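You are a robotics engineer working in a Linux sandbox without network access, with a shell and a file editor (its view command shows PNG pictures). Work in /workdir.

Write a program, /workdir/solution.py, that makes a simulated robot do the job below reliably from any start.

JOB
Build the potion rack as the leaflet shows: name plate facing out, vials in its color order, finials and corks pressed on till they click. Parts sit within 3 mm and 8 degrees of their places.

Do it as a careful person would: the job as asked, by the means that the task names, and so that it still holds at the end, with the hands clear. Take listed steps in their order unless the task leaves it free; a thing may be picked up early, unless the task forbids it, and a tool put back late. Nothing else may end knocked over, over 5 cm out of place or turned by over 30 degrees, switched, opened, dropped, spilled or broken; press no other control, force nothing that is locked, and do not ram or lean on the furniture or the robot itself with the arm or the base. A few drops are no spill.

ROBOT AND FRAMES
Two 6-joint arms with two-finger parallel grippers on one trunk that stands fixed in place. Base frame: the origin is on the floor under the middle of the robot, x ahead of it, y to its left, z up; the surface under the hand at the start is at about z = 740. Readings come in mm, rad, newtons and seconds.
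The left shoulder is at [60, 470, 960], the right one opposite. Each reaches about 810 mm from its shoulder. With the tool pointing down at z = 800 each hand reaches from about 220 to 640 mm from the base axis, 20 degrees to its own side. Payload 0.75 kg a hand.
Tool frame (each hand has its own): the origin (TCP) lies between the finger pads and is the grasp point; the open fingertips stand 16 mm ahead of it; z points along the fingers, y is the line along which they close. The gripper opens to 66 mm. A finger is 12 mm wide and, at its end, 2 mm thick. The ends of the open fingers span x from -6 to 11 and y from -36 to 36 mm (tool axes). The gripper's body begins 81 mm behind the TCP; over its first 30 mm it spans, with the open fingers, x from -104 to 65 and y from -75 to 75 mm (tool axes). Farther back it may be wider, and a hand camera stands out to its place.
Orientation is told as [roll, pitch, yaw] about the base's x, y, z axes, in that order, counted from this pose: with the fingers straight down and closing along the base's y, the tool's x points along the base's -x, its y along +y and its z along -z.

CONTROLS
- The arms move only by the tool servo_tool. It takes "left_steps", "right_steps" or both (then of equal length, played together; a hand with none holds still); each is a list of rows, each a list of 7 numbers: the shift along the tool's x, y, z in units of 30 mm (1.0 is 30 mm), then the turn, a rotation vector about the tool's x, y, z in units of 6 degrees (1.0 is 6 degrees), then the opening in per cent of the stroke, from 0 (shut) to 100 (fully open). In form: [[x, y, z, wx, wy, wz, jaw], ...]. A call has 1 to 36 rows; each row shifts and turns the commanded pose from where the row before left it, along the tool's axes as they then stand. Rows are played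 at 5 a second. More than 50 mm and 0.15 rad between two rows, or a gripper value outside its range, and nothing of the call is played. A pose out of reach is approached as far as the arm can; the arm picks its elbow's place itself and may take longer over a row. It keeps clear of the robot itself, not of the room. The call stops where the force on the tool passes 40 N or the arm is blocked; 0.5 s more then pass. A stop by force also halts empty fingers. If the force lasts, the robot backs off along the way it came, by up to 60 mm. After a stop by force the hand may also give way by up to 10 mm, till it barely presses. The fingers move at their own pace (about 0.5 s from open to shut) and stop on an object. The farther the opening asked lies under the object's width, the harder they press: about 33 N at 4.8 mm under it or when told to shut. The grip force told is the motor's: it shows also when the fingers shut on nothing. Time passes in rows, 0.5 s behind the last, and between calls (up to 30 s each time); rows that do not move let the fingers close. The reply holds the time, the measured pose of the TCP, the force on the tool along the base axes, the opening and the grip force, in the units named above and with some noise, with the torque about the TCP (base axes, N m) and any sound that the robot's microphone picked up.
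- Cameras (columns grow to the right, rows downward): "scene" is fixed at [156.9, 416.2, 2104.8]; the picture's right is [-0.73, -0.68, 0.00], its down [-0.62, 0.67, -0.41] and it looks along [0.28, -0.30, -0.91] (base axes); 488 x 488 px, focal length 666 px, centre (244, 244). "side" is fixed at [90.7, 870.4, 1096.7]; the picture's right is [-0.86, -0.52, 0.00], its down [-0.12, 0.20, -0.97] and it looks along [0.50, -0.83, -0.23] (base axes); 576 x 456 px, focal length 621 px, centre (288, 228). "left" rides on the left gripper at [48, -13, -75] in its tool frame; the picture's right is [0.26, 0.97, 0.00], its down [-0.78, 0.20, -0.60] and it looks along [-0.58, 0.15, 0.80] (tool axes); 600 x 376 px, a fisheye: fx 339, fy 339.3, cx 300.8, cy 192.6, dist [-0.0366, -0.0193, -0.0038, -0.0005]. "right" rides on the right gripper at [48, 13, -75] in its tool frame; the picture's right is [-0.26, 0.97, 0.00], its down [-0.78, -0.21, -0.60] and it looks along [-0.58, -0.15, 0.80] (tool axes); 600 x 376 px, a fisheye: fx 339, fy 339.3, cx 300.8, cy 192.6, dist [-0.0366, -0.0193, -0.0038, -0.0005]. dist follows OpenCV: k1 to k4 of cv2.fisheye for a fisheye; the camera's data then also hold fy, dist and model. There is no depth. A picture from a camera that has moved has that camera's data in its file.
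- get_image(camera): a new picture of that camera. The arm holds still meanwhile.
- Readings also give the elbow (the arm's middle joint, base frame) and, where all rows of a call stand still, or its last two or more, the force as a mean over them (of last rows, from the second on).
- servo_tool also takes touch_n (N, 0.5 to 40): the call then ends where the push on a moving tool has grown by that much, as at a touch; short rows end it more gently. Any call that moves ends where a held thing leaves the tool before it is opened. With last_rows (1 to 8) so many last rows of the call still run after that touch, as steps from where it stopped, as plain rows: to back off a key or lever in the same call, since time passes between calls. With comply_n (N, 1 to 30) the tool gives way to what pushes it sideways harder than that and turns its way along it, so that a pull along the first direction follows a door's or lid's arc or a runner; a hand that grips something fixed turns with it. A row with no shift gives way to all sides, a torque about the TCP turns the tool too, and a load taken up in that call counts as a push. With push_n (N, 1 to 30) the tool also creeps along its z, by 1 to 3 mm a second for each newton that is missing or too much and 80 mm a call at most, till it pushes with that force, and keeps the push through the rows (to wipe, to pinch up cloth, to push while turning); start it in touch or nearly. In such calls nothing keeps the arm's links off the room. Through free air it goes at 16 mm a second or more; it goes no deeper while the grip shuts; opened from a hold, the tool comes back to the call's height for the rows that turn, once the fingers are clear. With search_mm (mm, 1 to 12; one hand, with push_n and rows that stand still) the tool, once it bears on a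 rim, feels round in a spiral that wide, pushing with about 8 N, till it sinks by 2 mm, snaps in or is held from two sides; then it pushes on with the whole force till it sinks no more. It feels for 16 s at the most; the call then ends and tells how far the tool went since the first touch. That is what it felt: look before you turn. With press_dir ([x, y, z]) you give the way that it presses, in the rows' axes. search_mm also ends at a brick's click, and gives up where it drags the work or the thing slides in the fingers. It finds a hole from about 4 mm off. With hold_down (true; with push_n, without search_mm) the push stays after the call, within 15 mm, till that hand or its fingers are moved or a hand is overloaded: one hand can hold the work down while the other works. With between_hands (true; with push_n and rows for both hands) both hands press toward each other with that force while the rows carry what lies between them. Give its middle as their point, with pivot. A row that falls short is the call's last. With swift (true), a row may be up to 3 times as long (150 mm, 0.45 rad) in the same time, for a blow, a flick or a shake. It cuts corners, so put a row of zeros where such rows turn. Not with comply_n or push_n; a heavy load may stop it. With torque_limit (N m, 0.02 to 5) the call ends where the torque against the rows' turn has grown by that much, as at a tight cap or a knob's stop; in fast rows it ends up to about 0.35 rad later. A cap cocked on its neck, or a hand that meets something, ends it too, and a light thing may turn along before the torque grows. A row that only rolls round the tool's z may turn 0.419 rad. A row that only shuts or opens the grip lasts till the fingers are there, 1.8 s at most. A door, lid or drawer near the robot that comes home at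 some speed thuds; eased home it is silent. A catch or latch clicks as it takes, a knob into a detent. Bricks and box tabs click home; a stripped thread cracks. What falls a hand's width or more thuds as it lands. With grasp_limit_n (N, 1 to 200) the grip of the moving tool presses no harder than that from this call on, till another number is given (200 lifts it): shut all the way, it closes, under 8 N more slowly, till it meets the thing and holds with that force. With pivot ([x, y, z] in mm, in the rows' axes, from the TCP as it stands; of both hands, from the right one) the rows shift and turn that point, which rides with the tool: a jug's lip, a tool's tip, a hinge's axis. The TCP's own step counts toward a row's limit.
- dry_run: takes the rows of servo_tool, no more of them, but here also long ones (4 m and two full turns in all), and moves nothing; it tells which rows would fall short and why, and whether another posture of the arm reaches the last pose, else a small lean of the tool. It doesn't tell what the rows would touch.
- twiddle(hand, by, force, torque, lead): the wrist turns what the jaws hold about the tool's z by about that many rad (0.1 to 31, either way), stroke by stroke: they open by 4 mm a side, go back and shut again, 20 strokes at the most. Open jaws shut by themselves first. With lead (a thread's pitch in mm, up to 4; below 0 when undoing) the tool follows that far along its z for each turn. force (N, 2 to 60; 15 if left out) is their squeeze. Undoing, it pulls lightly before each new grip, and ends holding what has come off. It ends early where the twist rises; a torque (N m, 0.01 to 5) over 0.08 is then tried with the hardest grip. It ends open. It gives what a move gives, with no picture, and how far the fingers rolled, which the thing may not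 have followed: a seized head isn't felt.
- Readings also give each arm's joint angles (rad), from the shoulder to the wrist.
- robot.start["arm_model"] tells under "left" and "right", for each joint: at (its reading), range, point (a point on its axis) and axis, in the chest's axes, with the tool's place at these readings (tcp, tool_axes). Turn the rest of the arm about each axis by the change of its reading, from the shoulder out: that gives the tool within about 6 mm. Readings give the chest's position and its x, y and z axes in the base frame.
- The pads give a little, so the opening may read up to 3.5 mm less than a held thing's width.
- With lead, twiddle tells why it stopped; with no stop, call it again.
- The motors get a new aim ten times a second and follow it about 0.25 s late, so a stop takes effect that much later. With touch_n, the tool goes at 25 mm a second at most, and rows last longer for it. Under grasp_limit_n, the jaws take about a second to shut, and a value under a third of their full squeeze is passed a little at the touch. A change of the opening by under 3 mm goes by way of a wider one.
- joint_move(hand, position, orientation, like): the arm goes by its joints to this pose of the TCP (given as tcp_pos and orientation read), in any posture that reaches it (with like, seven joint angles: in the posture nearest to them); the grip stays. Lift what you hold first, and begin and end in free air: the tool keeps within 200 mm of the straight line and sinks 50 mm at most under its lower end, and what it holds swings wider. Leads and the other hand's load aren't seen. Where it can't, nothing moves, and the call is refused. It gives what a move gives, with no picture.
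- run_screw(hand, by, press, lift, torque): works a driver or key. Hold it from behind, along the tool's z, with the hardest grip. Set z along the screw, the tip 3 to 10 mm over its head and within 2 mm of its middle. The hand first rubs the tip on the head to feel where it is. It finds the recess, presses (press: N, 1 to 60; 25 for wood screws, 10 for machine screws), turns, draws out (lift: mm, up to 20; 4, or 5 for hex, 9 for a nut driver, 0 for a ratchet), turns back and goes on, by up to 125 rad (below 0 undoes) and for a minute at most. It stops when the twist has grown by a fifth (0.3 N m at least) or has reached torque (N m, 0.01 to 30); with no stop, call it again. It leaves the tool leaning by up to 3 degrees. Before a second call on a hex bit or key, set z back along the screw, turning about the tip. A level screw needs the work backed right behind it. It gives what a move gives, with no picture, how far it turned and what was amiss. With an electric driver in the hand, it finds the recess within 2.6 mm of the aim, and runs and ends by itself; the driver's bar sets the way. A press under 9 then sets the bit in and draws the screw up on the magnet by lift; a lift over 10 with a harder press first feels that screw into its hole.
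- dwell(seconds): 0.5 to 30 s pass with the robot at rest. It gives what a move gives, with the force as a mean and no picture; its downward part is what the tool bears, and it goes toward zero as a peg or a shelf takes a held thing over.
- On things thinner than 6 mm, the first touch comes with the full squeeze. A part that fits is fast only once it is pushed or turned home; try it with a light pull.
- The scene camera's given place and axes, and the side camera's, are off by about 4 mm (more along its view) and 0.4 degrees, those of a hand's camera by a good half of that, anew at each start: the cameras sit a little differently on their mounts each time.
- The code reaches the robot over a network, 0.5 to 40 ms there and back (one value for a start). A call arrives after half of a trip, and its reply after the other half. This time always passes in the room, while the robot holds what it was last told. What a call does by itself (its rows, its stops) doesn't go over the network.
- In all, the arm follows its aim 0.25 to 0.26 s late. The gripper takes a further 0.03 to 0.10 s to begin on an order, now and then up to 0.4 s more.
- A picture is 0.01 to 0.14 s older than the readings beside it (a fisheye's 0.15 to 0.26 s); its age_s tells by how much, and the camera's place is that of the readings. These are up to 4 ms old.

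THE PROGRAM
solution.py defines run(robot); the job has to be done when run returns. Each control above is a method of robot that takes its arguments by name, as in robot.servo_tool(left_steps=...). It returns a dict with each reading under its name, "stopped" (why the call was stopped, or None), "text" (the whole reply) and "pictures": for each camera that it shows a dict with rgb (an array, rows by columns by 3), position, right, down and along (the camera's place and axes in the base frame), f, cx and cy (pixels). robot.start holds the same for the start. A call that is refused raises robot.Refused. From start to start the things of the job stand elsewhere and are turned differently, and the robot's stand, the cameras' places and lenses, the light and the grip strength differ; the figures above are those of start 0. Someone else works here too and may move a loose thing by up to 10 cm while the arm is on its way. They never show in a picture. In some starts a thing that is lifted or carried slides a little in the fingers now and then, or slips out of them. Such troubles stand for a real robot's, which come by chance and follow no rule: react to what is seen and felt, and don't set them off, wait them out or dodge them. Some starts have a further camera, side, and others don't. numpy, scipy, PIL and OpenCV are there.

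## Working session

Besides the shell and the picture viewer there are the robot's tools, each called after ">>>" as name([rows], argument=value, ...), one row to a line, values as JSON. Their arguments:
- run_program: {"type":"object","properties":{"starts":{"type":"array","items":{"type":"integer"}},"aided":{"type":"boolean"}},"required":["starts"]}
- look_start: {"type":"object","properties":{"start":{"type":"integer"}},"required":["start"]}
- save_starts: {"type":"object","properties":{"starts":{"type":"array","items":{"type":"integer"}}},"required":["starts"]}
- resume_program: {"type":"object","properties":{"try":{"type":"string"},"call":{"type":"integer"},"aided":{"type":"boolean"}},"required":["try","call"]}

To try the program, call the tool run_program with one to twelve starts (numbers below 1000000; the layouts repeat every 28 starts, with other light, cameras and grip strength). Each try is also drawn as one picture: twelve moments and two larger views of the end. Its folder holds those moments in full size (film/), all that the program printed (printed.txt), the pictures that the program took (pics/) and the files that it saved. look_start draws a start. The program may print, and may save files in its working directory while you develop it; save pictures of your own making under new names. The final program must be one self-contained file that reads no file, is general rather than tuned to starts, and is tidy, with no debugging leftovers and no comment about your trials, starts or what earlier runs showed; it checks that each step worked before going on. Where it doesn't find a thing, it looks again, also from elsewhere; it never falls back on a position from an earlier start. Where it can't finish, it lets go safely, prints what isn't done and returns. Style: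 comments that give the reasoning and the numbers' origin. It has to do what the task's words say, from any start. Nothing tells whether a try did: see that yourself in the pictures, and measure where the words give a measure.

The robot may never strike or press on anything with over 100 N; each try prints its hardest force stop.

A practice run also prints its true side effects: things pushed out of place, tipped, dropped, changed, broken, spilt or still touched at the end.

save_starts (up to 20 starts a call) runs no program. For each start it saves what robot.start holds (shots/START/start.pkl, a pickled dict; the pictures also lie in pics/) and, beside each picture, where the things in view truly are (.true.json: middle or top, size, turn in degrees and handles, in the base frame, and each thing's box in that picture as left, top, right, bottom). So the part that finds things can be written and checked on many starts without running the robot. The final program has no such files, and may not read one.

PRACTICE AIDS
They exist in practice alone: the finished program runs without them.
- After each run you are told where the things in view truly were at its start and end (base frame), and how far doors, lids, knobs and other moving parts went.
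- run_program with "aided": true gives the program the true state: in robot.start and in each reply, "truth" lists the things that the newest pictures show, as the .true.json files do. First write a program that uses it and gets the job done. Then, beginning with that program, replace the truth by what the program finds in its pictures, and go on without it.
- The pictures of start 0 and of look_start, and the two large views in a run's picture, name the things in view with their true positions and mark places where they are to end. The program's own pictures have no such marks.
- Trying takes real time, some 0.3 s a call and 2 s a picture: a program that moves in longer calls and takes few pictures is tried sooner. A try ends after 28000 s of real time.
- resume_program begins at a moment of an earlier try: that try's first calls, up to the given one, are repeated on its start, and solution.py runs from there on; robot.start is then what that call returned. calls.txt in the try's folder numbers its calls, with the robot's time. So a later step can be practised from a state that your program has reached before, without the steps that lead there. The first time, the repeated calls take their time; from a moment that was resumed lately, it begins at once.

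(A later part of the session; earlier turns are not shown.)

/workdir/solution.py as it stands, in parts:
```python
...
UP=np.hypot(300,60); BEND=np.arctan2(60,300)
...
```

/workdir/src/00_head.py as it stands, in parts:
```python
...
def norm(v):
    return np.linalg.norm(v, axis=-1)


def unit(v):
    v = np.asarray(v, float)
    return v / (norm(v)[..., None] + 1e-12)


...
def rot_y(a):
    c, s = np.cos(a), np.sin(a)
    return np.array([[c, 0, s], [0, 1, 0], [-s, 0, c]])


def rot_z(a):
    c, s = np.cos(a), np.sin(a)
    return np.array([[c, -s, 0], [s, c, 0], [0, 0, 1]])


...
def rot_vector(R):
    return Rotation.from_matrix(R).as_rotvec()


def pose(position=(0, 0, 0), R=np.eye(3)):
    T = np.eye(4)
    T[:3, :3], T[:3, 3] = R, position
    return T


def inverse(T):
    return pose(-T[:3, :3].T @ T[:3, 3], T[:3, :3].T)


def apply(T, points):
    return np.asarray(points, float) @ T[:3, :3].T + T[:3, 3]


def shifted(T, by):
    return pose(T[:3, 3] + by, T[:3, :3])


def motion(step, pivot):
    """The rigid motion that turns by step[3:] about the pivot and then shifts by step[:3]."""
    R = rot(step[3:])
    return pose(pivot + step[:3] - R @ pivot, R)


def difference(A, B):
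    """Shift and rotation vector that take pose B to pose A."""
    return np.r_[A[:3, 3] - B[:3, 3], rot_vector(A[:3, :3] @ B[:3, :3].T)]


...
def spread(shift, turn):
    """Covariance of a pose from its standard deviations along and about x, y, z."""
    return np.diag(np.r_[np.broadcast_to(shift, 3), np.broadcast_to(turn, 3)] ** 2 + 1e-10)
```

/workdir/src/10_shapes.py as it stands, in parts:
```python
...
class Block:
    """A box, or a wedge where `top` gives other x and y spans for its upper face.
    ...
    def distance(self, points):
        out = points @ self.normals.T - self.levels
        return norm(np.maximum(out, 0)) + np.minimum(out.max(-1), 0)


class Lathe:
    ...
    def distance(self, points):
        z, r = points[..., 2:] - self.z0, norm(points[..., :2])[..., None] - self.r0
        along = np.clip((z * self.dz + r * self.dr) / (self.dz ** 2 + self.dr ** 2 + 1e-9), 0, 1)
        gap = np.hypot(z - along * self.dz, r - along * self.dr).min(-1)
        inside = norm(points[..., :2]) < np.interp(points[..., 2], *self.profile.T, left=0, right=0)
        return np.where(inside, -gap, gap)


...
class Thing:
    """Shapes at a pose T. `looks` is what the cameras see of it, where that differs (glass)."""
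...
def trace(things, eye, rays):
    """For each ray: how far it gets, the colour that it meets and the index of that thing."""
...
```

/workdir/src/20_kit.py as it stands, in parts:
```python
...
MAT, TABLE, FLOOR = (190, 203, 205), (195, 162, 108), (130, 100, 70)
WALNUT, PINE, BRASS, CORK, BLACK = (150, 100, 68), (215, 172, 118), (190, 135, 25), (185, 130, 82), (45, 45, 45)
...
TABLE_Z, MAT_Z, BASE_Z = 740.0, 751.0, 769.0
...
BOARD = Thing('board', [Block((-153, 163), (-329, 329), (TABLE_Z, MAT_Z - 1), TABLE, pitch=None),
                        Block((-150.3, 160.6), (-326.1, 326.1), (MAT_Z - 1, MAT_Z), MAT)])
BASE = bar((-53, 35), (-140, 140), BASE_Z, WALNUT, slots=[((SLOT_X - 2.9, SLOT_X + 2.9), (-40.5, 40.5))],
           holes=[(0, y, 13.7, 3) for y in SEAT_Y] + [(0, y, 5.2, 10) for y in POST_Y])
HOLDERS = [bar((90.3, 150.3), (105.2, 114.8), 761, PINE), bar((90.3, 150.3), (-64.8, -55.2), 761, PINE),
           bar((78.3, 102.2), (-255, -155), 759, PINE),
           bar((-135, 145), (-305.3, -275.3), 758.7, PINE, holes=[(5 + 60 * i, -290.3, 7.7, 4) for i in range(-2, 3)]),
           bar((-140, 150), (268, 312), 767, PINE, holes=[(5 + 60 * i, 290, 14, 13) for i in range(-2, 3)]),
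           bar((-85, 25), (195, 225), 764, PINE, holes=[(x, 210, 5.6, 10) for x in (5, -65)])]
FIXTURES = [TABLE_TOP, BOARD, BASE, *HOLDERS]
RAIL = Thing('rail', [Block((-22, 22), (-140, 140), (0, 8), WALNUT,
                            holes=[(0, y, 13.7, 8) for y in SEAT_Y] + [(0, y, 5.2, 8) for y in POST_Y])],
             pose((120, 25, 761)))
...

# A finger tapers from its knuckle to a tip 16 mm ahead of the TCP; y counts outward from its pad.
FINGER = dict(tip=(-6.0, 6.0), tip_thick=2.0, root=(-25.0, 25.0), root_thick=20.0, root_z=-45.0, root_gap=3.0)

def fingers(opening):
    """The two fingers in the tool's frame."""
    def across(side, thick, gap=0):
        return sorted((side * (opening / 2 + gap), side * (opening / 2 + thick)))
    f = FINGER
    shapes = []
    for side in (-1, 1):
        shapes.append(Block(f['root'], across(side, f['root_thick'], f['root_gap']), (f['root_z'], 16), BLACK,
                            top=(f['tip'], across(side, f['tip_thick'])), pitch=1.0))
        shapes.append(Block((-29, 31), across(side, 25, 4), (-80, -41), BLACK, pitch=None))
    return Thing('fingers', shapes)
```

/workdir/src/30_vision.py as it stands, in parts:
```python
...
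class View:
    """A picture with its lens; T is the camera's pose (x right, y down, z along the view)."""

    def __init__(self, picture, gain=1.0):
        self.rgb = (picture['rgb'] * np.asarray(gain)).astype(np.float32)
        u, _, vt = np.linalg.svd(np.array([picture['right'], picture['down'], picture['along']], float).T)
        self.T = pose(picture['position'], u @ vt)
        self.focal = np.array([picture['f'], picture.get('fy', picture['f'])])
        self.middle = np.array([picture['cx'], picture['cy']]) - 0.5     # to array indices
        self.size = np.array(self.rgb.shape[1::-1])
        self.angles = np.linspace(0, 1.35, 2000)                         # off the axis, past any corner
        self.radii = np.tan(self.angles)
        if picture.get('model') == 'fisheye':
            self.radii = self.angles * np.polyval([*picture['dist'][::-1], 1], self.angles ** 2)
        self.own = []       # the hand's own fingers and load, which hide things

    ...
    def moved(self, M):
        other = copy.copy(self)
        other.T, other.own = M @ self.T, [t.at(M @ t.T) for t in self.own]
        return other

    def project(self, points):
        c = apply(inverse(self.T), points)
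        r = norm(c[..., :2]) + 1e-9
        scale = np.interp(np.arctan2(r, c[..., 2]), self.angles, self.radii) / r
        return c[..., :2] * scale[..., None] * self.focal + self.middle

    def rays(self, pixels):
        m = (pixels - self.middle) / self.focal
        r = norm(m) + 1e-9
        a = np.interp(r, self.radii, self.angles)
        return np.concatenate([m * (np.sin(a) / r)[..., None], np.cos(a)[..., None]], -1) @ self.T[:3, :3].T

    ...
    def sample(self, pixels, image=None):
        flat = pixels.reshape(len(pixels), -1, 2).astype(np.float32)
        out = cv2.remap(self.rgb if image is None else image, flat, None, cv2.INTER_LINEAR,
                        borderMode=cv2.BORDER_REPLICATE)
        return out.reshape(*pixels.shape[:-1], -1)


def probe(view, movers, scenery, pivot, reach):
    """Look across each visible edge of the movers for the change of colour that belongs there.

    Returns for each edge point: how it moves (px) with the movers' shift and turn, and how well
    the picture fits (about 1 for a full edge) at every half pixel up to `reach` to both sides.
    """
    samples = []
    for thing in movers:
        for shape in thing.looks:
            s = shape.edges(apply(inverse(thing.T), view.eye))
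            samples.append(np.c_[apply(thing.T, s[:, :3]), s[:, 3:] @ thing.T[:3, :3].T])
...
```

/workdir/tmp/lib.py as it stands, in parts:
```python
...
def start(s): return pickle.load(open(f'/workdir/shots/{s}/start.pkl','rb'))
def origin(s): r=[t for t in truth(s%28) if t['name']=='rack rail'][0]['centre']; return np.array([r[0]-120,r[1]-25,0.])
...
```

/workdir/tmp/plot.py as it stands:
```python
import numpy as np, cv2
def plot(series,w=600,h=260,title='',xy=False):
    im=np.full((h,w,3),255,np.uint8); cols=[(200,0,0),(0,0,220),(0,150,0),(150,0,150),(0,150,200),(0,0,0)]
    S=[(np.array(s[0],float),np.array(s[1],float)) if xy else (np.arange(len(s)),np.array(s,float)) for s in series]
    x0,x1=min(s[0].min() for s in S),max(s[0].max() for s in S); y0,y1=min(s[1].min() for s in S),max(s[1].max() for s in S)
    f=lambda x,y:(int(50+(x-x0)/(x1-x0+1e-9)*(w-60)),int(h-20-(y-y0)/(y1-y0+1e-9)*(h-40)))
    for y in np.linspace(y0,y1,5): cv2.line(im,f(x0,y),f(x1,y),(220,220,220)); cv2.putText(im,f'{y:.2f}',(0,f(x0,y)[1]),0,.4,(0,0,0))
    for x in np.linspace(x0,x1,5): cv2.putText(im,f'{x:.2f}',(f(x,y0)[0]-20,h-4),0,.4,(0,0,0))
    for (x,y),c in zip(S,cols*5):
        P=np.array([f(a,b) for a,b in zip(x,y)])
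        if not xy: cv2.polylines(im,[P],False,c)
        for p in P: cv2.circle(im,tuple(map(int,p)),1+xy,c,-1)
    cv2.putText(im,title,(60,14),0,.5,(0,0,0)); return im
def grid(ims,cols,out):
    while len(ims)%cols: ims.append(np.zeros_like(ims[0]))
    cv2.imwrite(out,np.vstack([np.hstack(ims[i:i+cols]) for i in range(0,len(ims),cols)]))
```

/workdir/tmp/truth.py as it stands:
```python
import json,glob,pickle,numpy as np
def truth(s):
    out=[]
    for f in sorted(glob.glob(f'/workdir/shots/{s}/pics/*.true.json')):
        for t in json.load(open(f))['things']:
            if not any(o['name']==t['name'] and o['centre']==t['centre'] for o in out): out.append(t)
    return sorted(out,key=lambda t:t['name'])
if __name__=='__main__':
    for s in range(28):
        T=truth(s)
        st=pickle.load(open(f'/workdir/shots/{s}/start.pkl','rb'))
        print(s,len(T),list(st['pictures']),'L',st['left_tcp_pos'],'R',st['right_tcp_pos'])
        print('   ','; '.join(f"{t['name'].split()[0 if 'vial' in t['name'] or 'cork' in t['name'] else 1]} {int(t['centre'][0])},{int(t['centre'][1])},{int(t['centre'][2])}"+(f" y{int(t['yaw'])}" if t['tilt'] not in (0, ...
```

View /workdir/tmp/a.png

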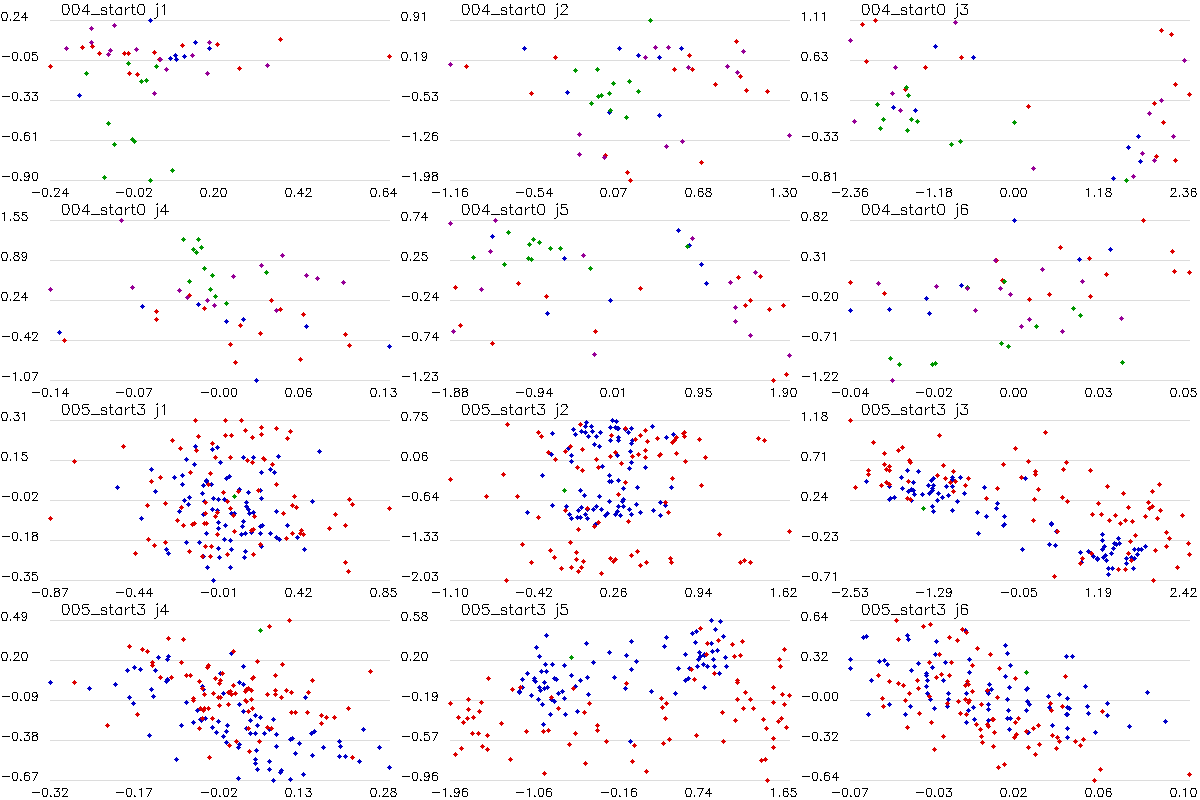

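```bash
cd /workdir; export OMP_NUM_THREADS=1; python3 - <<'E'
s=open('src/20_kit.py').read()
a=s.index("# A finger tapers")
s=s[:a]+'''

def fingers(opening):
    """The two fingers in the tool's frame: wedges from the knuckles to 16 mm ahead of the TCP."""
    def across(side, inner, outer):
        return sorted((side * (opening / 2 + inner), side * (opening / 2 + outer)))
    shapes = []
    for side in (-1, 1):
        shapes.append(Block((-24.3, 20.3), across(side, 6, 29.3), (-45, 16), BLACK,
                            top=((-1.8, 8.1), across(side, 0, 2.3)), pitch=1.0))
        shapes.append(Block((-29, 31), across(side, 4, 28), (-80, -41), BLACK, pitch=None))
    return Thing('fingers', shapes)
'''
open('src/20_kit.py','w').write(s)
s=open('src/30_vision.py').read()
s=s.replace('''    def __init__(self, picture, gain=1.0):
        self.rgb = (picture['rgb'] * np.asarray(gain)).astype(np.float32)
''','''    def __init__(self, picture):
        self.rgb = picture['rgb'].astype(np.float32)
''')
s=s.replace('''        return out.reshape(*pixels.shape[:-1], -1)
''','''        return out.reshape(*pixels.shape[:-1], -1)

    def balance(self, things):
        """Undo the exposure and the colour cast, by the mat, or by the table if no mat is in view."""
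        pixels = np.mgrid[4:self.size[0]:8, 4:self.size[1]:8].reshape(2, -1).T.astype(float)
        expected, seen = trace([*things, *self.own], self.eye, self.rays(pixels))[1], self.sample(pixels)
        warmth = np.log((seen[:, 0] + 1) / (seen[:, 2] + 1))
        for colour, plausible in ((MAT, warmth < 0.25), (TABLE, warmth > 0.3)):
            shown = (norm(expected - colour) < 1) & plausible & (seen[:, 1] > 80)
            if shown.sum() > 25:
                self.rgb = self.rgb * (colour / np.median(seen[shown], 0)).astype(np.float32)
                return
''')
s+='''

def find_board(picture):
    """The robot's base frame in the world, from a fixed camera; None if the board isn't seen.

    Seen from straight above, the blue-grey mat with its wooden bars is a pattern that the warm
    table has nowhere else. That is matched at every turn, and then the edges are fitted.
    """
    view, cell = View(picture), 5.0

    def plan(x, y):
        return np.stack([*np.meshgrid(np.arange(*x, cell), np.arange(*y, cell), indexing='ij')], -1)

    places = plan((100, 1000), (-700, 700))
    seen = view.sample(view.project(np.dstack([places, np.full(places.shape[:2], MAT_Z)])))
    cold = np.log((seen[..., 2] + 5) / (seen[..., 0] + 5))
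    cold = np.where(seen.mean(-1) > 60, cold, -0.35)         # the dark arms tell nothing
    patch, matches = plan((-250, 251), (-400, 401)), []
    for yaw in np.arange(-30, 31, 3) * DEG:
        points = np.c_[patch.reshape(-1, 2), np.full(patch[..., 0].size, MAT_Z - 0.5)] @ rot_z(yaw)
        mat = BOARD.distance(points) < 0
        for thing in (BASE, RAIL, *HOLDERS):
            low, high = apply(thing.T, thing.shapes[0].corners[[0, 2]])[:, :2]
            mat &= ~((points[:, :2] > low) & (points[:, :2] < high)).all(1)
        score = cv2.matchTemplate(cold.astype(np.float32), mat.reshape(patch.shape[:2]).astype(np.float32),
                                  cv2.TM_CCOEFF_NORMED)
        i, j = np.unravel_index(score.argmax(), score.shape)
        matches.append((score[i, j], yaw, *(places[i, j] - patch[0, 0])))
    _, yaw, x, y = max(matches)
    base = inverse(pose((x, y, 0), rot_z(yaw)))
    view = view.moved(base)
    view.balance(FIXTURES)
    fit = Fit([view], FIXTURES, [RAIL], (0, 0, MAT_Z), spread((12, 12, 0), (0, 0, 2 * DEG)))
    return inverse(fit.M) @ base if fit.share > 0.3 else None
'''
open('src/30_vision.py','w').write(s)
E
cat > tmp/t9.py <<'E'
exec(open('/workdir/tmp/lib.py').read())
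F0=Fit
class Fit(F0):
    def __init__(s,*a): F0.__init__(s,*a); global last; last=s
for s in range(28):
    st=start(s); o=[]
    for cam in('scene',):
        t=time.time(); B=find_board(st['pictures'][cam])
        o+= [None if B is None else (inverse(B)[:2,3]-origin(s)[:2],round(np.degrees(rot_vector(B[:3,:3])[2]),2)),round(last.share,2),last.count,round(time.time()-t,1)]
    print(s,*o)
E
python3 tmp/t9.py
```

```text
0 (array([-7.21,  2.33]), np.float64(-0.69)) 0.88 951 0.4
1 (array([-4.78,  2.06]), np.float64(-0.07)) 0.67 722 0.5
2 (array([12.16, -2.05]), np.float64(-0.04)) 0.62 702 0.4
3 (array([-6.16, -2.82]), np.float64(-0.42)) 0.7 814 0.5
4 (array([-1.66,  3.39]), np.float64(0.33)) 0.86 990 0.4
5 (array([0.37, 0.5 ]), np.float64(0.04)) 0.68 660 0.4
6 (array([-1.31,  3.09]), np.float64(-0.36)) 0.91 1028 0.4
7 (array([-1.55, -4.91]), np.float64(-0.01)) 0.88 1070 0.4
8 (array([-10.48,   4.85]), np.float64(-0.01)) 0.75 988 0.4
9 (array([-2.34, -8.85]), np.float64(0.04)) 0.68 733 0.4
10 (array([-5.41, -2.59]), np.float64(0.0)) 0.79 822 0.4
11 (array([-4.97,  0.4 ]), np.float64(0.11)) 0.75 762 0.4
12 (array([ 2.8 , -7.46]), np.float64(-0.06)) 0.67 774 0.4
13 (array([4.56, 0.27]), np.float64(-0.72)) 0.7 799 0.4
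14 (array([14.69, -7.79]), np.float64(-0.61)) 0.55 589 0.4
15 (array([-3.42,  4.4 ]), np.float64(-0.16)) 0.86 1068 0.4
16 (array([-3.25,  4.85]), np.float64(0.44)) 0.69 756 0.4
17 (array([-13.58,   2.73]), np.float64(0.07)) 0.85 948 0.4
18 (array([-6.12, -1.29]), np.float64(-0.2)) 0.84 1005 0.5
19 (array([-3.41,  5.86]), np.float64(0.39)) 0.81 1030 0.4
20 (array([12.79,  1.42]), np.float64(-0.13)) 0.65 847 0.4
21 (array([9.21, 7.68]), np.float64(-0.01)) 0.85 843 0.4
22 (array([ 2.12, -7.11]), np.float64(0.08)) 0.67 718 0.4
23 (array([-4.79,  5.76]), np.float64(0.27)) 0.85 921 0.4
24 (array([-9.63,  0.54]), np.float64(-0.32)) 0.69 908 0.4
25 (array([ 2.61, -6.3 ]), np.float64(0.08)) 0.86 780 0.4
26 (array([-3.11, -0.74]), np.float64(0.36)) 0.62 760 0.4
27 (array([-0.67,  4.21]), np.float64(-0.17)) 0.78 912 0.4
```

```bash
cd /workdir; export OMP_NUM_THREADS=1; cat > src/40_arm.py <<'E'


# ---------------------------------------------------------------------------------------------
# An arm. Its joints: turn about the upright, shoulder, elbow, forearm roll, wrist bend, wrist roll.
# ---------------------------------------------------------------------------------------------

# Link lengths from robot.start['arm_model']; the upper arm is cranked by 60 mm.
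UPPER_ARM, CRANK, FOREARM, HAND = np.hypot(300, 60), np.arctan2(60, 300), 300.0, 199.7
# The joint ranges less a reserve for corrections. They also keep the elbow and the wrist from
# coming straight, where a small move of the tool takes a large move of the joints.
LOWEST = np.array([-2.0, -1.2, 0.38, -2.6, 0.22, -2.9])
HIGHEST = np.array([2.0, 1.19, 2.75, 2.6, 2.05, 2.9])
FINGERS_DOWN = np.diag([-1.0, 1.0, -1.0])
FULL_OPENING = 66.0


def links(q):
    """The elbow, the wrist and the tool's pose, from the shoulder."""
    plane = rot_z(q[0])
    elbow = plane @ rot_y(q[1] + CRANK)[:, 2] * UPPER_ARM
    forearm = plane @ rot_y(q[1] + q[2])
    wrist = elbow + forearm[:, 2] * FOREARM
    R = forearm @ rot_z(q[3]) @ rot_y(q[4]) @ rot_z(q[5])
    return elbow, wrist, pose(wrist + R[:, 2] * HAND, R)


def joints_for(T):
    """The joints that give the tool this pose, or the stretched arm where it is out of reach."""
    wrist = T[:3, 3] - T[:3, 2] * HAND
    turn = np.arctan2(wrist[1], wrist[0])
    bend = np.arccos(np.clip((wrist @ wrist - UPPER_ARM ** 2 - FOREARM ** 2) / (2 * UPPER_ARM * FOREARM), -1, 1))
    lean = (np.arctan2(norm(wrist[:2]), wrist[2])
            - np.arctan2(FOREARM * np.sin(bend), UPPER_ARM + FOREARM * np.cos(bend)))
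    M = (rot_z(turn) @ rot_y(lean + bend)).T @ T[:3, :3]
    return np.array([turn, lean - CRANK, bend + CRANK, np.arctan2(M[1, 2], M[0, 2]),
                     np.arccos(np.clip(M[2, 2], -1, 1)), np.arctan2(M[2, 1], -M[2, 0])])


def in_range(q, slack=0.0):
    return bool(((q > LOWEST - slack) & (q < HIGHEST + slack)).all())


def lead(q, direction):
    """How far the command stands ahead of a joint that has just moved in that direction (+1, -1).

    Measured on slow ramps. Friction and sag grow with the load, so with the reach of the wrist.
    """
    far = (norm(links(q)[1][:2]) - 390) / 170
    forward = np.array([0.1, 0.5 - 0.35 * max(far, -0.3), 0.4 + 0.15 * far, 0.15, 0.15, 0.2])
    backward = np.array([0.1, 0.9 + 0.85 * max(far, -0.7), 0.4 - 0.2 * far, 0.15, 0.15, 0.2])
    return DEG * ((forward - backward) + direction * (forward + backward)) / 2


# A joint at rest breaks free this much beyond its lead, and then jumps by about as much.
STICK = DEG * np.array([0.15, 0.3, 0.3, 0.3, 0.3, 0.3])


def slopes_of(function, x):
    """How the pose that a function gives changes with each of its arguments."""
    here = function(x)
    return np.array([difference(function(x + 1e-5 * e), here) / 1e-5 for e in np.eye(len(x))]).T


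class Arm:
    """Moves one arm, and learns from its camera where its tool truly is.

    The readings are off as if each joint had an offset and the shoulder stood elsewhere. `errors`
    holds these (6 and 3 numbers), the camera's error on its mount (6) and what is left over in
    the present posture (6). A Kalman filter refines them with each picture of the board.
    """
    MOUNT, LEFT_OVER = slice(9, 15), slice(15, 21)
    LEFT_OVER_SPREAD = spread(0.6, 0.2 * DEG)

    def __init__(self, robot, side, base):
        self.robot, self.side, self.base = robot, side, base
        self.sign = 1 if side == 'left' else -1
        self.shoulder = np.add(robot.start['chest position'], robot.start['arm_model'][side]['point'][1])
        self.note(robot.start)
        self.aim, self.jaw, self.load = self.q.copy(), self.opening, None
        self.nominal_mount = inverse(self.read) @ View(robot.start['pictures'][side]).T
        self.errors = np.zeros(21)
        self.doubt = np.diag(np.r_[[2.2 * DEG] * 6, 10, 10, 6, [2.5] * 3, [0.3 * DEG] * 3, [0] * 6] ** 2)
        self.doubt[self.LEFT_OVER, self.LEFT_OVER] = self.LEFT_OVER_SPREAD
        self.looked_from = self.q

    def note(self, reply):
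        R = Rotation.from_euler('xyz', reply[self.side + '_orientation']).as_matrix() @ FINGERS_DOWN
        self.read = pose(reply[self.side + '_tcp_pos'], R)
        self.q = joints_for(shifted(self.read, -self.shoulder))
        self.opening, self.reply = reply[self.side + '_width'], reply

    # Where things truly are

    def tool(self, q=None, errors=None):
        """The tool's true pose in the world at the joint readings q."""
        q, e = self.q if q is None else q, self.errors if errors is None else errors
        return self.base @ shifted(links(q + e[:6])[2], self.shoulder + e[6:9]) @ motion(e[self.LEFT_OVER], 0 * UP)

    def joints(self, T):
        """The joint readings at which the tool truly has the pose T."""
        e = self.errors
        T = inverse(self.base) @ T @ inverse(motion(e[self.LEFT_OVER], 0 * UP))
        return joints_for(shifted(T, -self.shoulder - e[6:9])) - e[:6]

    def mount(self, errors):
        return motion(errors[self.MOUNT], self.nominal_mount[:3, 3]) @ self.nominal_mount

    def learn(self, camera, view, movers, scenery):
        """Fit things of known pose in the view, and correct the errors that `camera` depends on."""
        J = slopes_of(camera, self.errors)
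        cov = J @ self.doubt @ J.T
        fit = Fit([view], movers, scenery, view.eye, cov)
        fit.good = fit.share > 0.5 and fit.count > 60
        if fit.good:
            seen, before = inverse(fit.M) @ view.T, self.errors
            for _ in range(3):
                J = slopes_of(camera, self.errors)
                gain = self.doubt @ J.T @ np.linalg.inv(J @ self.doubt @ J.T)
                self.errors = before + gain @ (difference(seen, camera(self.errors)) + J @ (self.errors - before))
            # Half of the information only: the sizes of the things are a little off as well.
            self.doubt = self.doubt - gain @ (cov - np.linalg.inv(np.linalg.inv(cov) + fit.info / 2)) @ gain.T
        return fit

    def look(self, scenery):
        """A picture from this hand, set right in the world by the fixtures that it shows."""
        view = View(self.robot.get_image(camera=self.side)['pictures'][self.side])
        q = joints_for(shifted(view.T @ inverse(self.nominal_mount), -self.shoulder))
        keep = np.ones(21)
        keep[self.LEFT_OVER] = np.exp(-0.02 - norm(q - self.looked_from) / 0.4)
        self.errors, self.doubt, self.looked_from = keep * self.errors, np.outer(keep, keep) * self.doubt, q
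        self.doubt[self.LEFT_OVER, self.LEFT_OVER] += (1 - keep[-1] ** 2) * self.LEFT_OVER_SPREAD

        def camera(errors):
            return self.tool(q, errors) @ self.mount(errors)

        def set_right():
            own = [fingers(self.opening)] + ([self.load] if self.load else [])
            view.T, view.own = camera(self.errors), [t.at(self.tool(q) @ t.T) for t in own]

        set_right()
        view.balance([*FIXTURES, *scenery])
        view.fit = self.learn(camera, view, FIXTURES, scenery)
        set_right()
        return view

    def learn_mount(self, view):
        """The fingers in the picture tell how the camera sits on the hand."""
        view = view.moved(self.mount(self.errors) @ inverse(view.T))
        view.own = []
        return self.learn(self.mount, view, [fingers(self.opening)], [])

    # Moving

    def play(self, aims, jaw=None, **options):
        """Send the commanded joints as rows; returns why the arm stopped, or None."""
        self.jaw = self.jaw if jaw is None else jaw
        rows, ends = [], []
        for aim in aims:
            last = ends[-1] if ends else self.aim
            step = difference(links(aim)[2], links(last)[2])
            pieces = int(max(norm(step[:3]) / 42, norm(step[3:]) / 0.13)) + 1      # under the row limits
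            for a, b in itertools.pairwise(np.linspace(last, aim, pieces + 1)):
                step = inverse(links(a)[2]) @ links(b)[2]
                rows.append([*(step[:3, 3] / 30).tolist(), *(rot_vector(step[:3, :3]) / (6 * DEG)).tolist(),
                             float(np.clip(100 * self.jaw / FULL_OPENING, 0, 100))])
                ends.append(b)
        for first in range(0, len(rows), 36):
            self.note(self.robot.servo_tool(**{self.side + '_steps': rows[first:first + 36]}, **options))
            self.aim = ends[first:first + 36][-1]
            if self.reply['stopped']:
                self.aim = self.q + lead(self.q, 0)
                return self.reply['stopped']
        return None

    def follow(self, path, jaw=None, speed=36.0, **options):
        """Go through a path of joint readings, at up to `speed` mm a row, easing in and out."""
        path, start = np.array([self.q, *path]), self.q
        steps = np.array([difference(links(b)[2], links(a)[2]) for a, b in itertools.pairwise(path)])
        turns = np.maximum(norm(steps[:, 3:]), 0.7 * abs(np.diff(path, axis=0)).max(1))
        length = np.r_[0, np.cumsum(np.maximum(norm(steps[:, :3]), 300 * turns) / speed + 1e-9)]
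        count = int(length[-1] + 2.5)
        pace = np.minimum(np.minimum(np.arange(count) + 0.7, np.arange(count)[::-1] + 0.4), 2)
        at = np.cumsum(pace) / pace.sum() * length[-1]
        targets = np.array([np.interp(at, length, column) for column in path.T]).T
        # A joint that is to move gets its lead at once, so that all start together.
        ahead, aims = self.aim - self.q, []
        coming = np.r_[targets[1:], targets[-1:]] - np.r_[[self.q], targets[:-1]]
        for q, change in zip(targets, coming):
            ahead = np.where(abs(change) > 0.05 * DEG, lead(q, np.sign(change)), ahead)
            aims.append(q + ahead)
        stopped = self.play(aims + aims[-1:], jaw, **options)
        if not stopped:
            self.find_aim(self.q - start)
        return stopped

    def find_aim(self, moved):
        """The command can't be read, but in free air it lies within the friction of the reading."""
        ahead = np.clip(self.aim - self.q, lead(self.q, -1) - STICK, lead(self.q, 1) + STICK)
        self.aim = self.q + np.where(abs(moved) > DEG, (ahead + lead(self.q, np.sign(moved))) / 2, ahead)

    def line(self, T, start=None):
        """The joints along the straight way to the pose T."""
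        start = self.tool() if start is None else start
        step = difference(T, start)
        count = int(max(norm(step[:3]) / 8, norm(step[3:]) / 0.05)) + 1
        return [self.joints(motion(step * k / count, start[:3, 3]) @ start) for k in range(1, count + 1)]

    def settle(self, T, point=(0, 0, 0), within=(0.8, 0.8, 1.5, 1.0)):
        """Trim the pose till a point of the tool is `within` (x, y, z in mm, degrees) of its place.

        Each joint that moves adds a jump of its own, so the fewest and finest joints are used.
        """
        scale = np.r_[within[:3], [within[3] * DEG] * 3]
        for _ in range(6):
            miss = difference(T @ pose(point), self.tool() @ pose(point)) / scale
            if abs(miss).max() < 1:
                break
            J = slopes_of(lambda q: self.tool(q) @ pose(point), self.q) / scale[:, None]
            best, change = miss @ miss, None
            for used in itertools.islice(itertools.product((0, 1), repeat=6), 1, None):
                step = np.linalg.lstsq(J * used, miss, rcond=1e-6)[0]
                step = np.sign(step) * np.maximum(abs(step), 0.8 * STICK) * used
                cost = norm(miss - J @ step) ** 2 + norm(norm(J.T) * used * STICK / 2.5) ** 2
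                if cost < best:
                    best, change = cost, step
            if change is None:
                break
            # Small steps need the full breakaway lead for a moment.
            aim = np.where(change != 0, self.q + change + lead(self.q, np.sign(change)), self.aim)
            aim = np.where(change * (aim - self.aim) > 0, aim, self.aim + change / 2)
            start = self.q
            if self.play([aim, aim]):
                break
            self.find_aim(self.q - start)
        return difference(T @ pose(point), self.tool() @ pose(point))
E
cat > tmp/build.py <<'E'
import glob,sys
out=''.join(open(f).read() for f in sorted(glob.glob('/workdir/src/*.py')) if not any(x in f for x in sys.argv[2:]))
if len(sys.argv)>1 and sys.argv[1]!='-': out+='\n\n'+open(sys.argv[1]).read()
compile(out,'solution.py','exec'); open('/workdir/solution.py','w').write(out); print(len(out.splitlines()),'lines')
E
cat > dev/log.py <<'E'
# ---- dev logging
import pickle,time
np.set_printoptions(precision=2,suppress=True,linewidth=200)
LOG=[]
class Spy:
    def __init__(s,robot): s.r=robot; s.start=robot.start; s.Refused=robot.Refused; s.n=0; s.real=0; s.truth=robot.start.get('truth')
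    def __getattr__(s,name):
        def call(**k):
            t=time.time(); r=getattr(s.r,name)(**k); s.n+=1; s.real+=time.time()-t
            if r.get('truth'): s.truth=r['truth']
            LOG.append(dict(n=s.n,name=name,args=k,r={a:b for a,b in r.items() if a!='pictures'},real=time.time()-t)); return r
        return call
VIEWS=[]
def keep(v,**k):
    w=copy.copy(v); w.rgb=np.clip(v.rgb,0,255).astype(np.uint8); f=w.__dict__.pop('fit',None)
    VIEWS.append(dict(n=len(LOG),rgb=w.rgb,T=v.T,focal=v.focal,middle=v.middle,radii=v.radii,own=[(t.kind,t.T) for t in v.own],**k))
def save(): pickle.dump(dict(log=LOG,views=VIEWS),open('log.pkl','wb'))
def tool_R(yaw,tilt,roll=0): return rot_z(yaw)@rot_y(-tilt)@FINGERS_DOWN@rot_z(roll)
def azimuth(A,p): d=np.array(p)-apply(A.base,A.shoulder); return np.arctan2(d[1],d[0])
def goto(A,T,jaw=None):
    q=A.joints(T)
    if not in_range(q,.05): print('RANGE',q)
    return A.follow(np.linspace(A.q,q,20)[1:],jaw)
def look(A,scenery=(RAIL,PLATE),tag=''):
    t=time.process_time(); v=A.look(list(scenery)); f=v.fit
    print(A.side[0],len(VIEWS),tag,'share %.2f n %d'%(f.share,f.count),'step',np.r_[f.step[:3],f.step[3:]/DEG],'%.1fs'%(time.process_time()-t))
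    keep(v,side=A.side,tag=tag,opening=A.opening,tool=A.tool(),errors=A.errors,q=A.q); return v
E
cat > dev/e1.py <<'E'
exec(open('/workdir/dev/log.py').read())
def run(robot):
    robot=Spy(robot); t0=time.time()
    base=find_board(robot.start['pictures']['scene'])
    tr=robot.start['truth']; O=np.array([t for t in tr if t['name']=='rack rail'][0]['centre'])-(120,25,765)
    where=lambda name:[np.array(t['centre'])-O for t in tr if name in t['name']]
    L,R=Arm(robot,'left',base),Arm(robot,'right',base)
    try:
      for A,B in((L,R),(R,L)):
        s=A.sign
        p=(-230,-s*480,1000); goto(B,pose(p,tool_R(azimuth(B,p),0)))
        for k,(p,tilt,dy) in enumerate((((-130,s*130,960),0,0),((-60,s*60,930),15,0),((-150,s*300,930),0,-.5),((-20,s*330,940),0,-1.2),((-120,s*180,900),-15,.8))):
            goto(A,pose(p,tool_R(azimuth(A,p)+s*dy,tilt*DEG)))
            v=look(A); f=A.learn_mount(v); print('  mount',round(f.share,2),f.count,A.errors[9:12],'off',A.errors[:6]/DEG,A.errors[6:9])
        names=(('post',0),('green',0)) if s>0 else (('finial',1),('cork',1),('cork',0))
        for name,i in names:
            c=where(name)[i]; print(name,c)
            for tilt,back,dy in((0,50,0),(25,40,0),(25,40,-s*.9)):
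                Rm=tool_R(azimuth(A,c)+dy,tilt*DEG); T=pose(c+UP*(40 if s>0 else 10)-back*Rm[:,2],Rm)
                if not in_range(A.joints(T)): print('skip'); continue
                goto(A,shifted(T,UP*60)); A.follow(A.line(T),speed=15); n=robot.n
                e0=difference(T,A.tool()); e=A.settle(T); print('   line',e0[:3],e0[3:]/DEG,'settle',robot.n-n,e[:3],e[3:]/DEG)
                look(A,tag=name); A.follow(A.line(shifted(T,UP*70)))
    finally:
        save(); print('calls',robot.n,'real',robot.real,time.time()-t0,'sim',L.reply['t'],R.reply['t'])
E
python3 tmp/build.py dev/e1.py
```

```text
791 lines
```

>>> run_program(starts=[4], aided=true)

```text
start 4: the program ran to its end; ended at 146 s after 101 calls; force stops 0; side effects: none; picture: runs/006_start4/film.png
truly, at the start (base frame, mm): name plate middle [570.0, -170.0, 771.0], turned -90.0 degrees; rack rail middle [600.0, 60.0, 765.0], turned -90.0 degrees; turned post middle [361.0, -24.0, 784.0], turned 49.0 degrees; turned post middle [699.0, 314.0, 773.0], turned 104.0 degrees; red vial middle [541.0, 237.0, 795.0], turned -102.0 degrees; yellow vial middle [415.0, 215.0, 795.0], turned -16.0 degrees; green vial middle [476.0, 206.0, 795.0], turned -70.0 degrees; blue vial middle [311.0, 370.0, 784.0], turned 80.0 degrees; purple vial middle [297.0, 291.0, 784.0], turned -54.0 degrees; acorn finial middle [607.0, -212.0, 766.0], turned 101.0 degrees; acorn finial middle [338.0, -118.0, 766.0], turned 61.0 degrees; cork stopper middle [387.0, -62.0, 763.0], turned -7.0 degrees; cork stopper middle [440.0, -144.0, 763.0], turned 118.0 degrees; cork stopper middle [552.0, -77.0, 763.0], turned 6.0 degrees; cork stopper middle [395.0, -177.0, 763.0], turned 12.0 degrees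; cork stopper middle [600.0, -122.0, 763.0], turned 117.0 degrees
truly, at the end (base frame, mm): name plate middle [570.0, -170.0, 771.0], turned -90.0 degrees; rack rail middle [600.0, 60.0, 765.0], turned -90.0 degrees; turned post middle [361.0, -24.0, 784.0], turned 49.0 degrees; turned post middle [699.0, 314.0, 773.0], turned 104.0 degrees; red vial middle [541.0, 237.0, 795.0], turned -102.0 degrees; yellow vial middle [415.0, 215.0, 795.0], turned -16.0 degrees; green vial middle [476.0, 206.0, 795.0], turned -70.0 degrees; blue vial middle [311.0, 370.0, 784.0], turned 80.0 degrees; purple vial middle [297.0, 291.0, 784.0], turned -54.0 degrees; acorn finial middle [607.0, -212.0, 766.0], turned 101.0 degrees; acorn finial middle [338.0, -118.0, 766.0], turned 61.0 degrees; cork stopper middle [387.0, -62.0, 763.0], turned -7.0 degrees; cork stopper middle [440.0, -144.0, 763.0], turned 118.0 degrees; cork stopper middle [552.0, -77.0, 763.0], turned 6.0 degrees; cork stopper middle [395.0, -177.0, 763.0], turned 12.0 degrees; cork stopper middle [600.0, -122.0, 763.0], turned 117.0 degrees
.06 -4.41 -2.27  1.93  2.03 -0.81] 0.3s
  mount 0.95 216 [ 2.28 -1.08 -1.2 ] off [ 1.14  0.18 -0.31 -2.72  0.46  0.33] [-0.58  5.36  0.83]
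r 12  share 0.88 n 569 step [0.78 1.86 0.6  0.56 0.07 0.24] 0.1s
  mount 0.89 202 [ 2.25 -0.97 -1.18] off [ 0.7  -0.16  0.44 -2.97  0.4  -0.  ] [-3.38  7.96  0.95]
r 13  share 0.90 n 792 step [-1.32 -1.03 -1.71 -0.43  0.1   0.  ] 0.2s
  mount 0.97 221 [ 2.28 -0.9  -1.17] off [ 0.32  0.76 -1.21 -2.74  1.01 -0.47] [-8.38  6.69  0.73]
r 14  share 0.92 n 895 step [-0.19 -0.95  0.06 -0.11  0.09 -0.12] 0.2s
  mount 0.91 207 [ 2.26 -0.85 -1.17] off [ 0.48  0.6  -0.72 -2.69  0.65 -0.39] [-6.48  6.62  1.95]
r 15  share 0.97 n 557 step [-1.18 -0.52  0.5  -0.06  0.3   0.  ] 0.1s
  mount 0.96 220 [ 2.28 -0.91 -1.16] off [ 0.49  0.45 -0.63 -2.74  0.66 -0.35] [-5.99  6.96  1.  ]
finial [-142. -153.  766.]
   line [-0.66 -1.27 -0.12] [-0.13  0.04 -0.3 ] settle 2 [ 0.79  0.58 -0.21] [ 0.21 -0.36 -0.23]
r 16 finial share 0.94 n 564 step [ 0.34  0.52  0.82  0.09 -0.05 -0.02] 0.1s
   line [ 1.08 -0.79  0.65] [ 0.07 -0.19 -0.43] settle 1 [-0.39 -0.15  0.51] [0.04 0.18 0.1 ]
r 17 finial share 0.88 n 568 step [ 0.45  0.7  -0.43 -0.17  0.24  0.01] 0.1s
   line [-0.81 -0.05  0.44] [-0.12  0.17 -0.3 ] settle 6 [-0.93  0.53  0.33] [0.01 0.11 0.17]
r 18 finial share 0.85 n 294 step [-0.54  0.19  0.6  -0.22  0.17 -0.05] 0.1s
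cork [ -40. -179.  763.]
   line [ 0.02 -1.06 -1.33] [-0.12 -0.31 -0.26] settle 1 [-0.16  0.33  0.97] [-0.12 -0.32 -0.22]
r 19 cork share 0.96 n 347 step [-0.49 -0.84 -0.69 -0.04  0.13  0.01] 0.1s
   line [-0.89 -0.23 -0.92] [-0.34  0.07  0.26] settle 2 [ 0.44 -0.41  0.51] [-0.27 -0.12 -0.17]
r 20 cork share 0.95 n 397 step [-0.16  0.4  -0.23  0.09  0.13 -0.09] 0.1s
   line [ 0.65 -0.62 -0.74] [-0.13 -0.25 -0.02] settle 0 [ 0.65 -0.62 -0.74] [-0.13 -0.25 -0.02]
r 21 cork share 0.87 n 494 step [ 0.12 -0.23  0.29 -0.14  0.13  0.04] 0.1s
cork [-93. -97. 763.]
   line [-0.67 -0.41  0.23] [ 0.28  0.17 -0.18] settle 0 [-0.67 -0.41  0.23] [ 0.28  0.17 -0.18]
r 22 cork share 0.90 n 475 step [-0.63 -0.54 -0.18 -0.13  0.2   0.01] 0.1s
   line [-0.69  0.09  0.37] [ 0.21 -0.01 -0.22] settle 0 [-0.69  0.09  0.37] [ 0.21 -0.01 -0.22]
r 23 cork share 0.92 n 514 step [-0.69  0.26  0.58 -0.09  0.13 -0.04] 0.1s
   line [ 1.85 -0.11 -0.41] [-0.33  0.02 -0.58] settle 1 [ 0.37 -0.37  0.17] [-0.38  0.19 -0.05]
r 24 cork share 0.84 n 446 step [ 0.08  0.35  0.24 -0.14  0.16  0.04] 0.1s
calls 101 real 101.5784981250763 106.558762550354 sim 64.6 146.2
```

```bash
cd /workdir; export OMP_NUM_THREADS=1; head -32 runs/006_start4/printed.txt; cat >> tmp/lib.py <<'E'
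def load(run):
    d=pickle.load(open(glob.glob(f'/workdir/runs/{run}*/log.pkl')[0],'rb')); V=[]
    for e in d['views']:
        v=View.__new__(View); v.__dict__.update(e); v.rgb=e['rgb'].astype(np.float32); v.size=np.array(v.rgb.shape[1::-1]); v.angles=np.linspace(0,1.35,2000)
        v.own=[fingers(e['opening']).at(T) for k,T in e['own'] if k=='fingers']; V.append(v)
    return d['log'],V
def crop(v,c,half=50,px=400,R=None):
    "a pinhole view at c, upright in the world"
    z=unit(np.array(c)-v.eye); x=unit(np.cross(z,UP if R is None else R)); y=np.cross(z,x); g=(np.arange(px)+.5-px/2)*2*half/px
    P=np.array(c)+g[None,:,None]*x+g[:,None,None]*y
    im=cv2.remap(v.rgb,v.project(P).astype(np.float32),None,cv2.INTER_CUBIC)
    def proj(X): d=np.asarray(X)-v.eye; d=d*(norm(np.array(c)-v.eye)/(d@z))[...,None]; return np.stack([d@x,d@y],-1)*px/2/half+px/2-.5
    return np.clip(im,0,255).astype(np.uint8)[...,::-1].copy(),proj
E
cat > tmp/t10.py <<'E'
exec(open('/workdir/tmp/lib.py').read())
log,V=load('006'); O=origin(4); tr=truth(4)
w=lambda n,i:[np.array(t['centre'])-O for t in tr if n in t['name']][i]
ims=[crop(V[k],w('post',0),42)[0] for k in(5,6,7)]+[crop(V[k],w('green',0),55)[0] for k in(8,9,10)]
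grid(ims,3,'tmp/a.png')
ims=[crop(V[k],w('finial',1),24)[0] for k in(16,17,18)]+[crop(V[k],w('cork',1),24)[0] for k in(19,20,21)]
grid(ims,3,'tmp/b.png')
E
python3 tmp/t10.py
```

```text
l 0  share 0.92 n 900 step [ 0.58  2.82  3.13 -1.9   4.14  4.15] 0.4s
  mount 0.97 223 [-2.47 -0.08  1.41] off [-1.78 -0.2   0.    4.39 -1.32  1.19] [-3.28  0.99 -1.67]
solution.py:436: RuntimeWarning: invalid value encountered in sqrt
  doubt = np.percentile(np.sqrt(((slopes @ cov) * slopes).sum(1)), 80)
l 1  share 0.91 n 582 step [ 0.3  -2.04  0.65  0.04  0.05  0.03] 0.2s
  mount 0.96 220 [-2.43 -0.13  1.38] off [-1.47  0.04 -0.18  4.3  -1.4   1.6 ] [-6.13  1.9  -1.21]
l 2  share 0.86 n 745 step [-1.22  0.29 -1.41 -0.04  0.03 -0.05] 0.2s
  mount 0.98 223 [-2.46 -0.1   1.37] off [-1.49  0.51 -0.72  4.29 -1.35  1.54] [-7.3   3.23  0.08]
l 3  share 0.86 n 892 step [-0.32  2.51 -1.2  -0.05 -0.16 -0.05] 0.2s
  mount 0.96 220 [-2.44 -0.08  1.4 ] off [-1.89  0.08  0.39  4.37 -1.9   1.09] [-2.62  2.95  3.02]
l 4  share 0.92 n 549 step [ 0.3  -0.75  1.66 -0.15  0.26  0.07] 0.2s
  mount 0.99 226 [-2.4  -0.06  1.43] off [-1.95  0.1   0.59  4.49 -2.18  1.  ] [-2.52  3.1   3.65]
post [-119.  -59.  784.]
   line [ 1.14 -1.59  3.88] [-0.57 -0.23  0.09] settle 1 [ 0.65  0.51 -1.38] [-0.08  0.08  0.  ]
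l 5 post share 0.94 n 699 step [-1.08 -0.17  1.51  0.01 -0.15 -0.04] 0.2s
   line [0.   0.87 0.09] [0.12 0.04 0.03] settle 3 [-0.31  0.24 -0.89] [ 0.35  0.32 -0.04]
l 6 post share 0.95 n 530 step [-0.14  0.46  0.58 -0.07  0.   -0.15] 0.1s
   line [ 0.29  0.51 -1.15] [ 0.01 -0.03 -0.02] settle 0 [ 0.29  0.51 -1.15] [ 0.01 -0.03 -0.02]
l 7 post share 0.96 n 345 step [-0.61  1.48  0.38  0.23 -0.14  0.24] 0.1s
green [ -4. 171. 795.]
   line [1.27 1.07 0.58] [0.41 0.01 0.06] settle 2 [ 0.39 -0.04  1.05] [-0.19 -0.22 -0.09]
l 8 green share 0.94 n 338 step [ 0.09 -0.56 -0.3  -0.02  0.11  0.04] 0.1s
   line [ 0.22 -0.48  0.88] [ 0.23 -0.12 -0.02] settle 0 [ 0.22 -0.48  0.88] [ 0.23 -0.12 -0.02]
l 9 green share 0.91 n 397 step [ 0.31 -0.79 -0.2   0.02  0.19 -0.01] 0.1s
   line [ 0.77 -0.43 -0.45] [0.12 0.18 0.65] settle 0 [ 0.77 -0.43 -0.45] [0.12 0.18 0.65]
l 10 green share 0.87 n 538 step [ 0.16  0.24 -0.62  0.25  0.1   0.16] 0.1s
r 11  share 0.89 n 883 step [ 3.06 -4.41 -2.27  1.93  2.03 -0.81] 0.3s
  mount 0.95 216 [ 2.28 -1.08 -1.2 ] off [ 1.14  0.18 -0.31 -2.72  0.46  0.33] [-0.58  5.36  0.83]
r 12  share 0.88 n 569 step [0.78 1.86 0.6  0.56 0.07 0.24] 0.1s
  mount 0.89 202 [ 2.25 -0.97 -1.18] off [ 0.7  -0.16  0.44 -2.97  0.4  -0.  ] [-3.38  7.96  0.95]
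r 13  share 0.90 n 792 step [-1.32 -1.03 -1.71 -0.43  0.1   0.  ] 0.2s
  mount 0.97 221 [ 2.28 -0.9  -1.17] off [ 0.32  0.76 -1.21 -2.74  1.01 -0.47] [-8.38  6.69  0.73]
```

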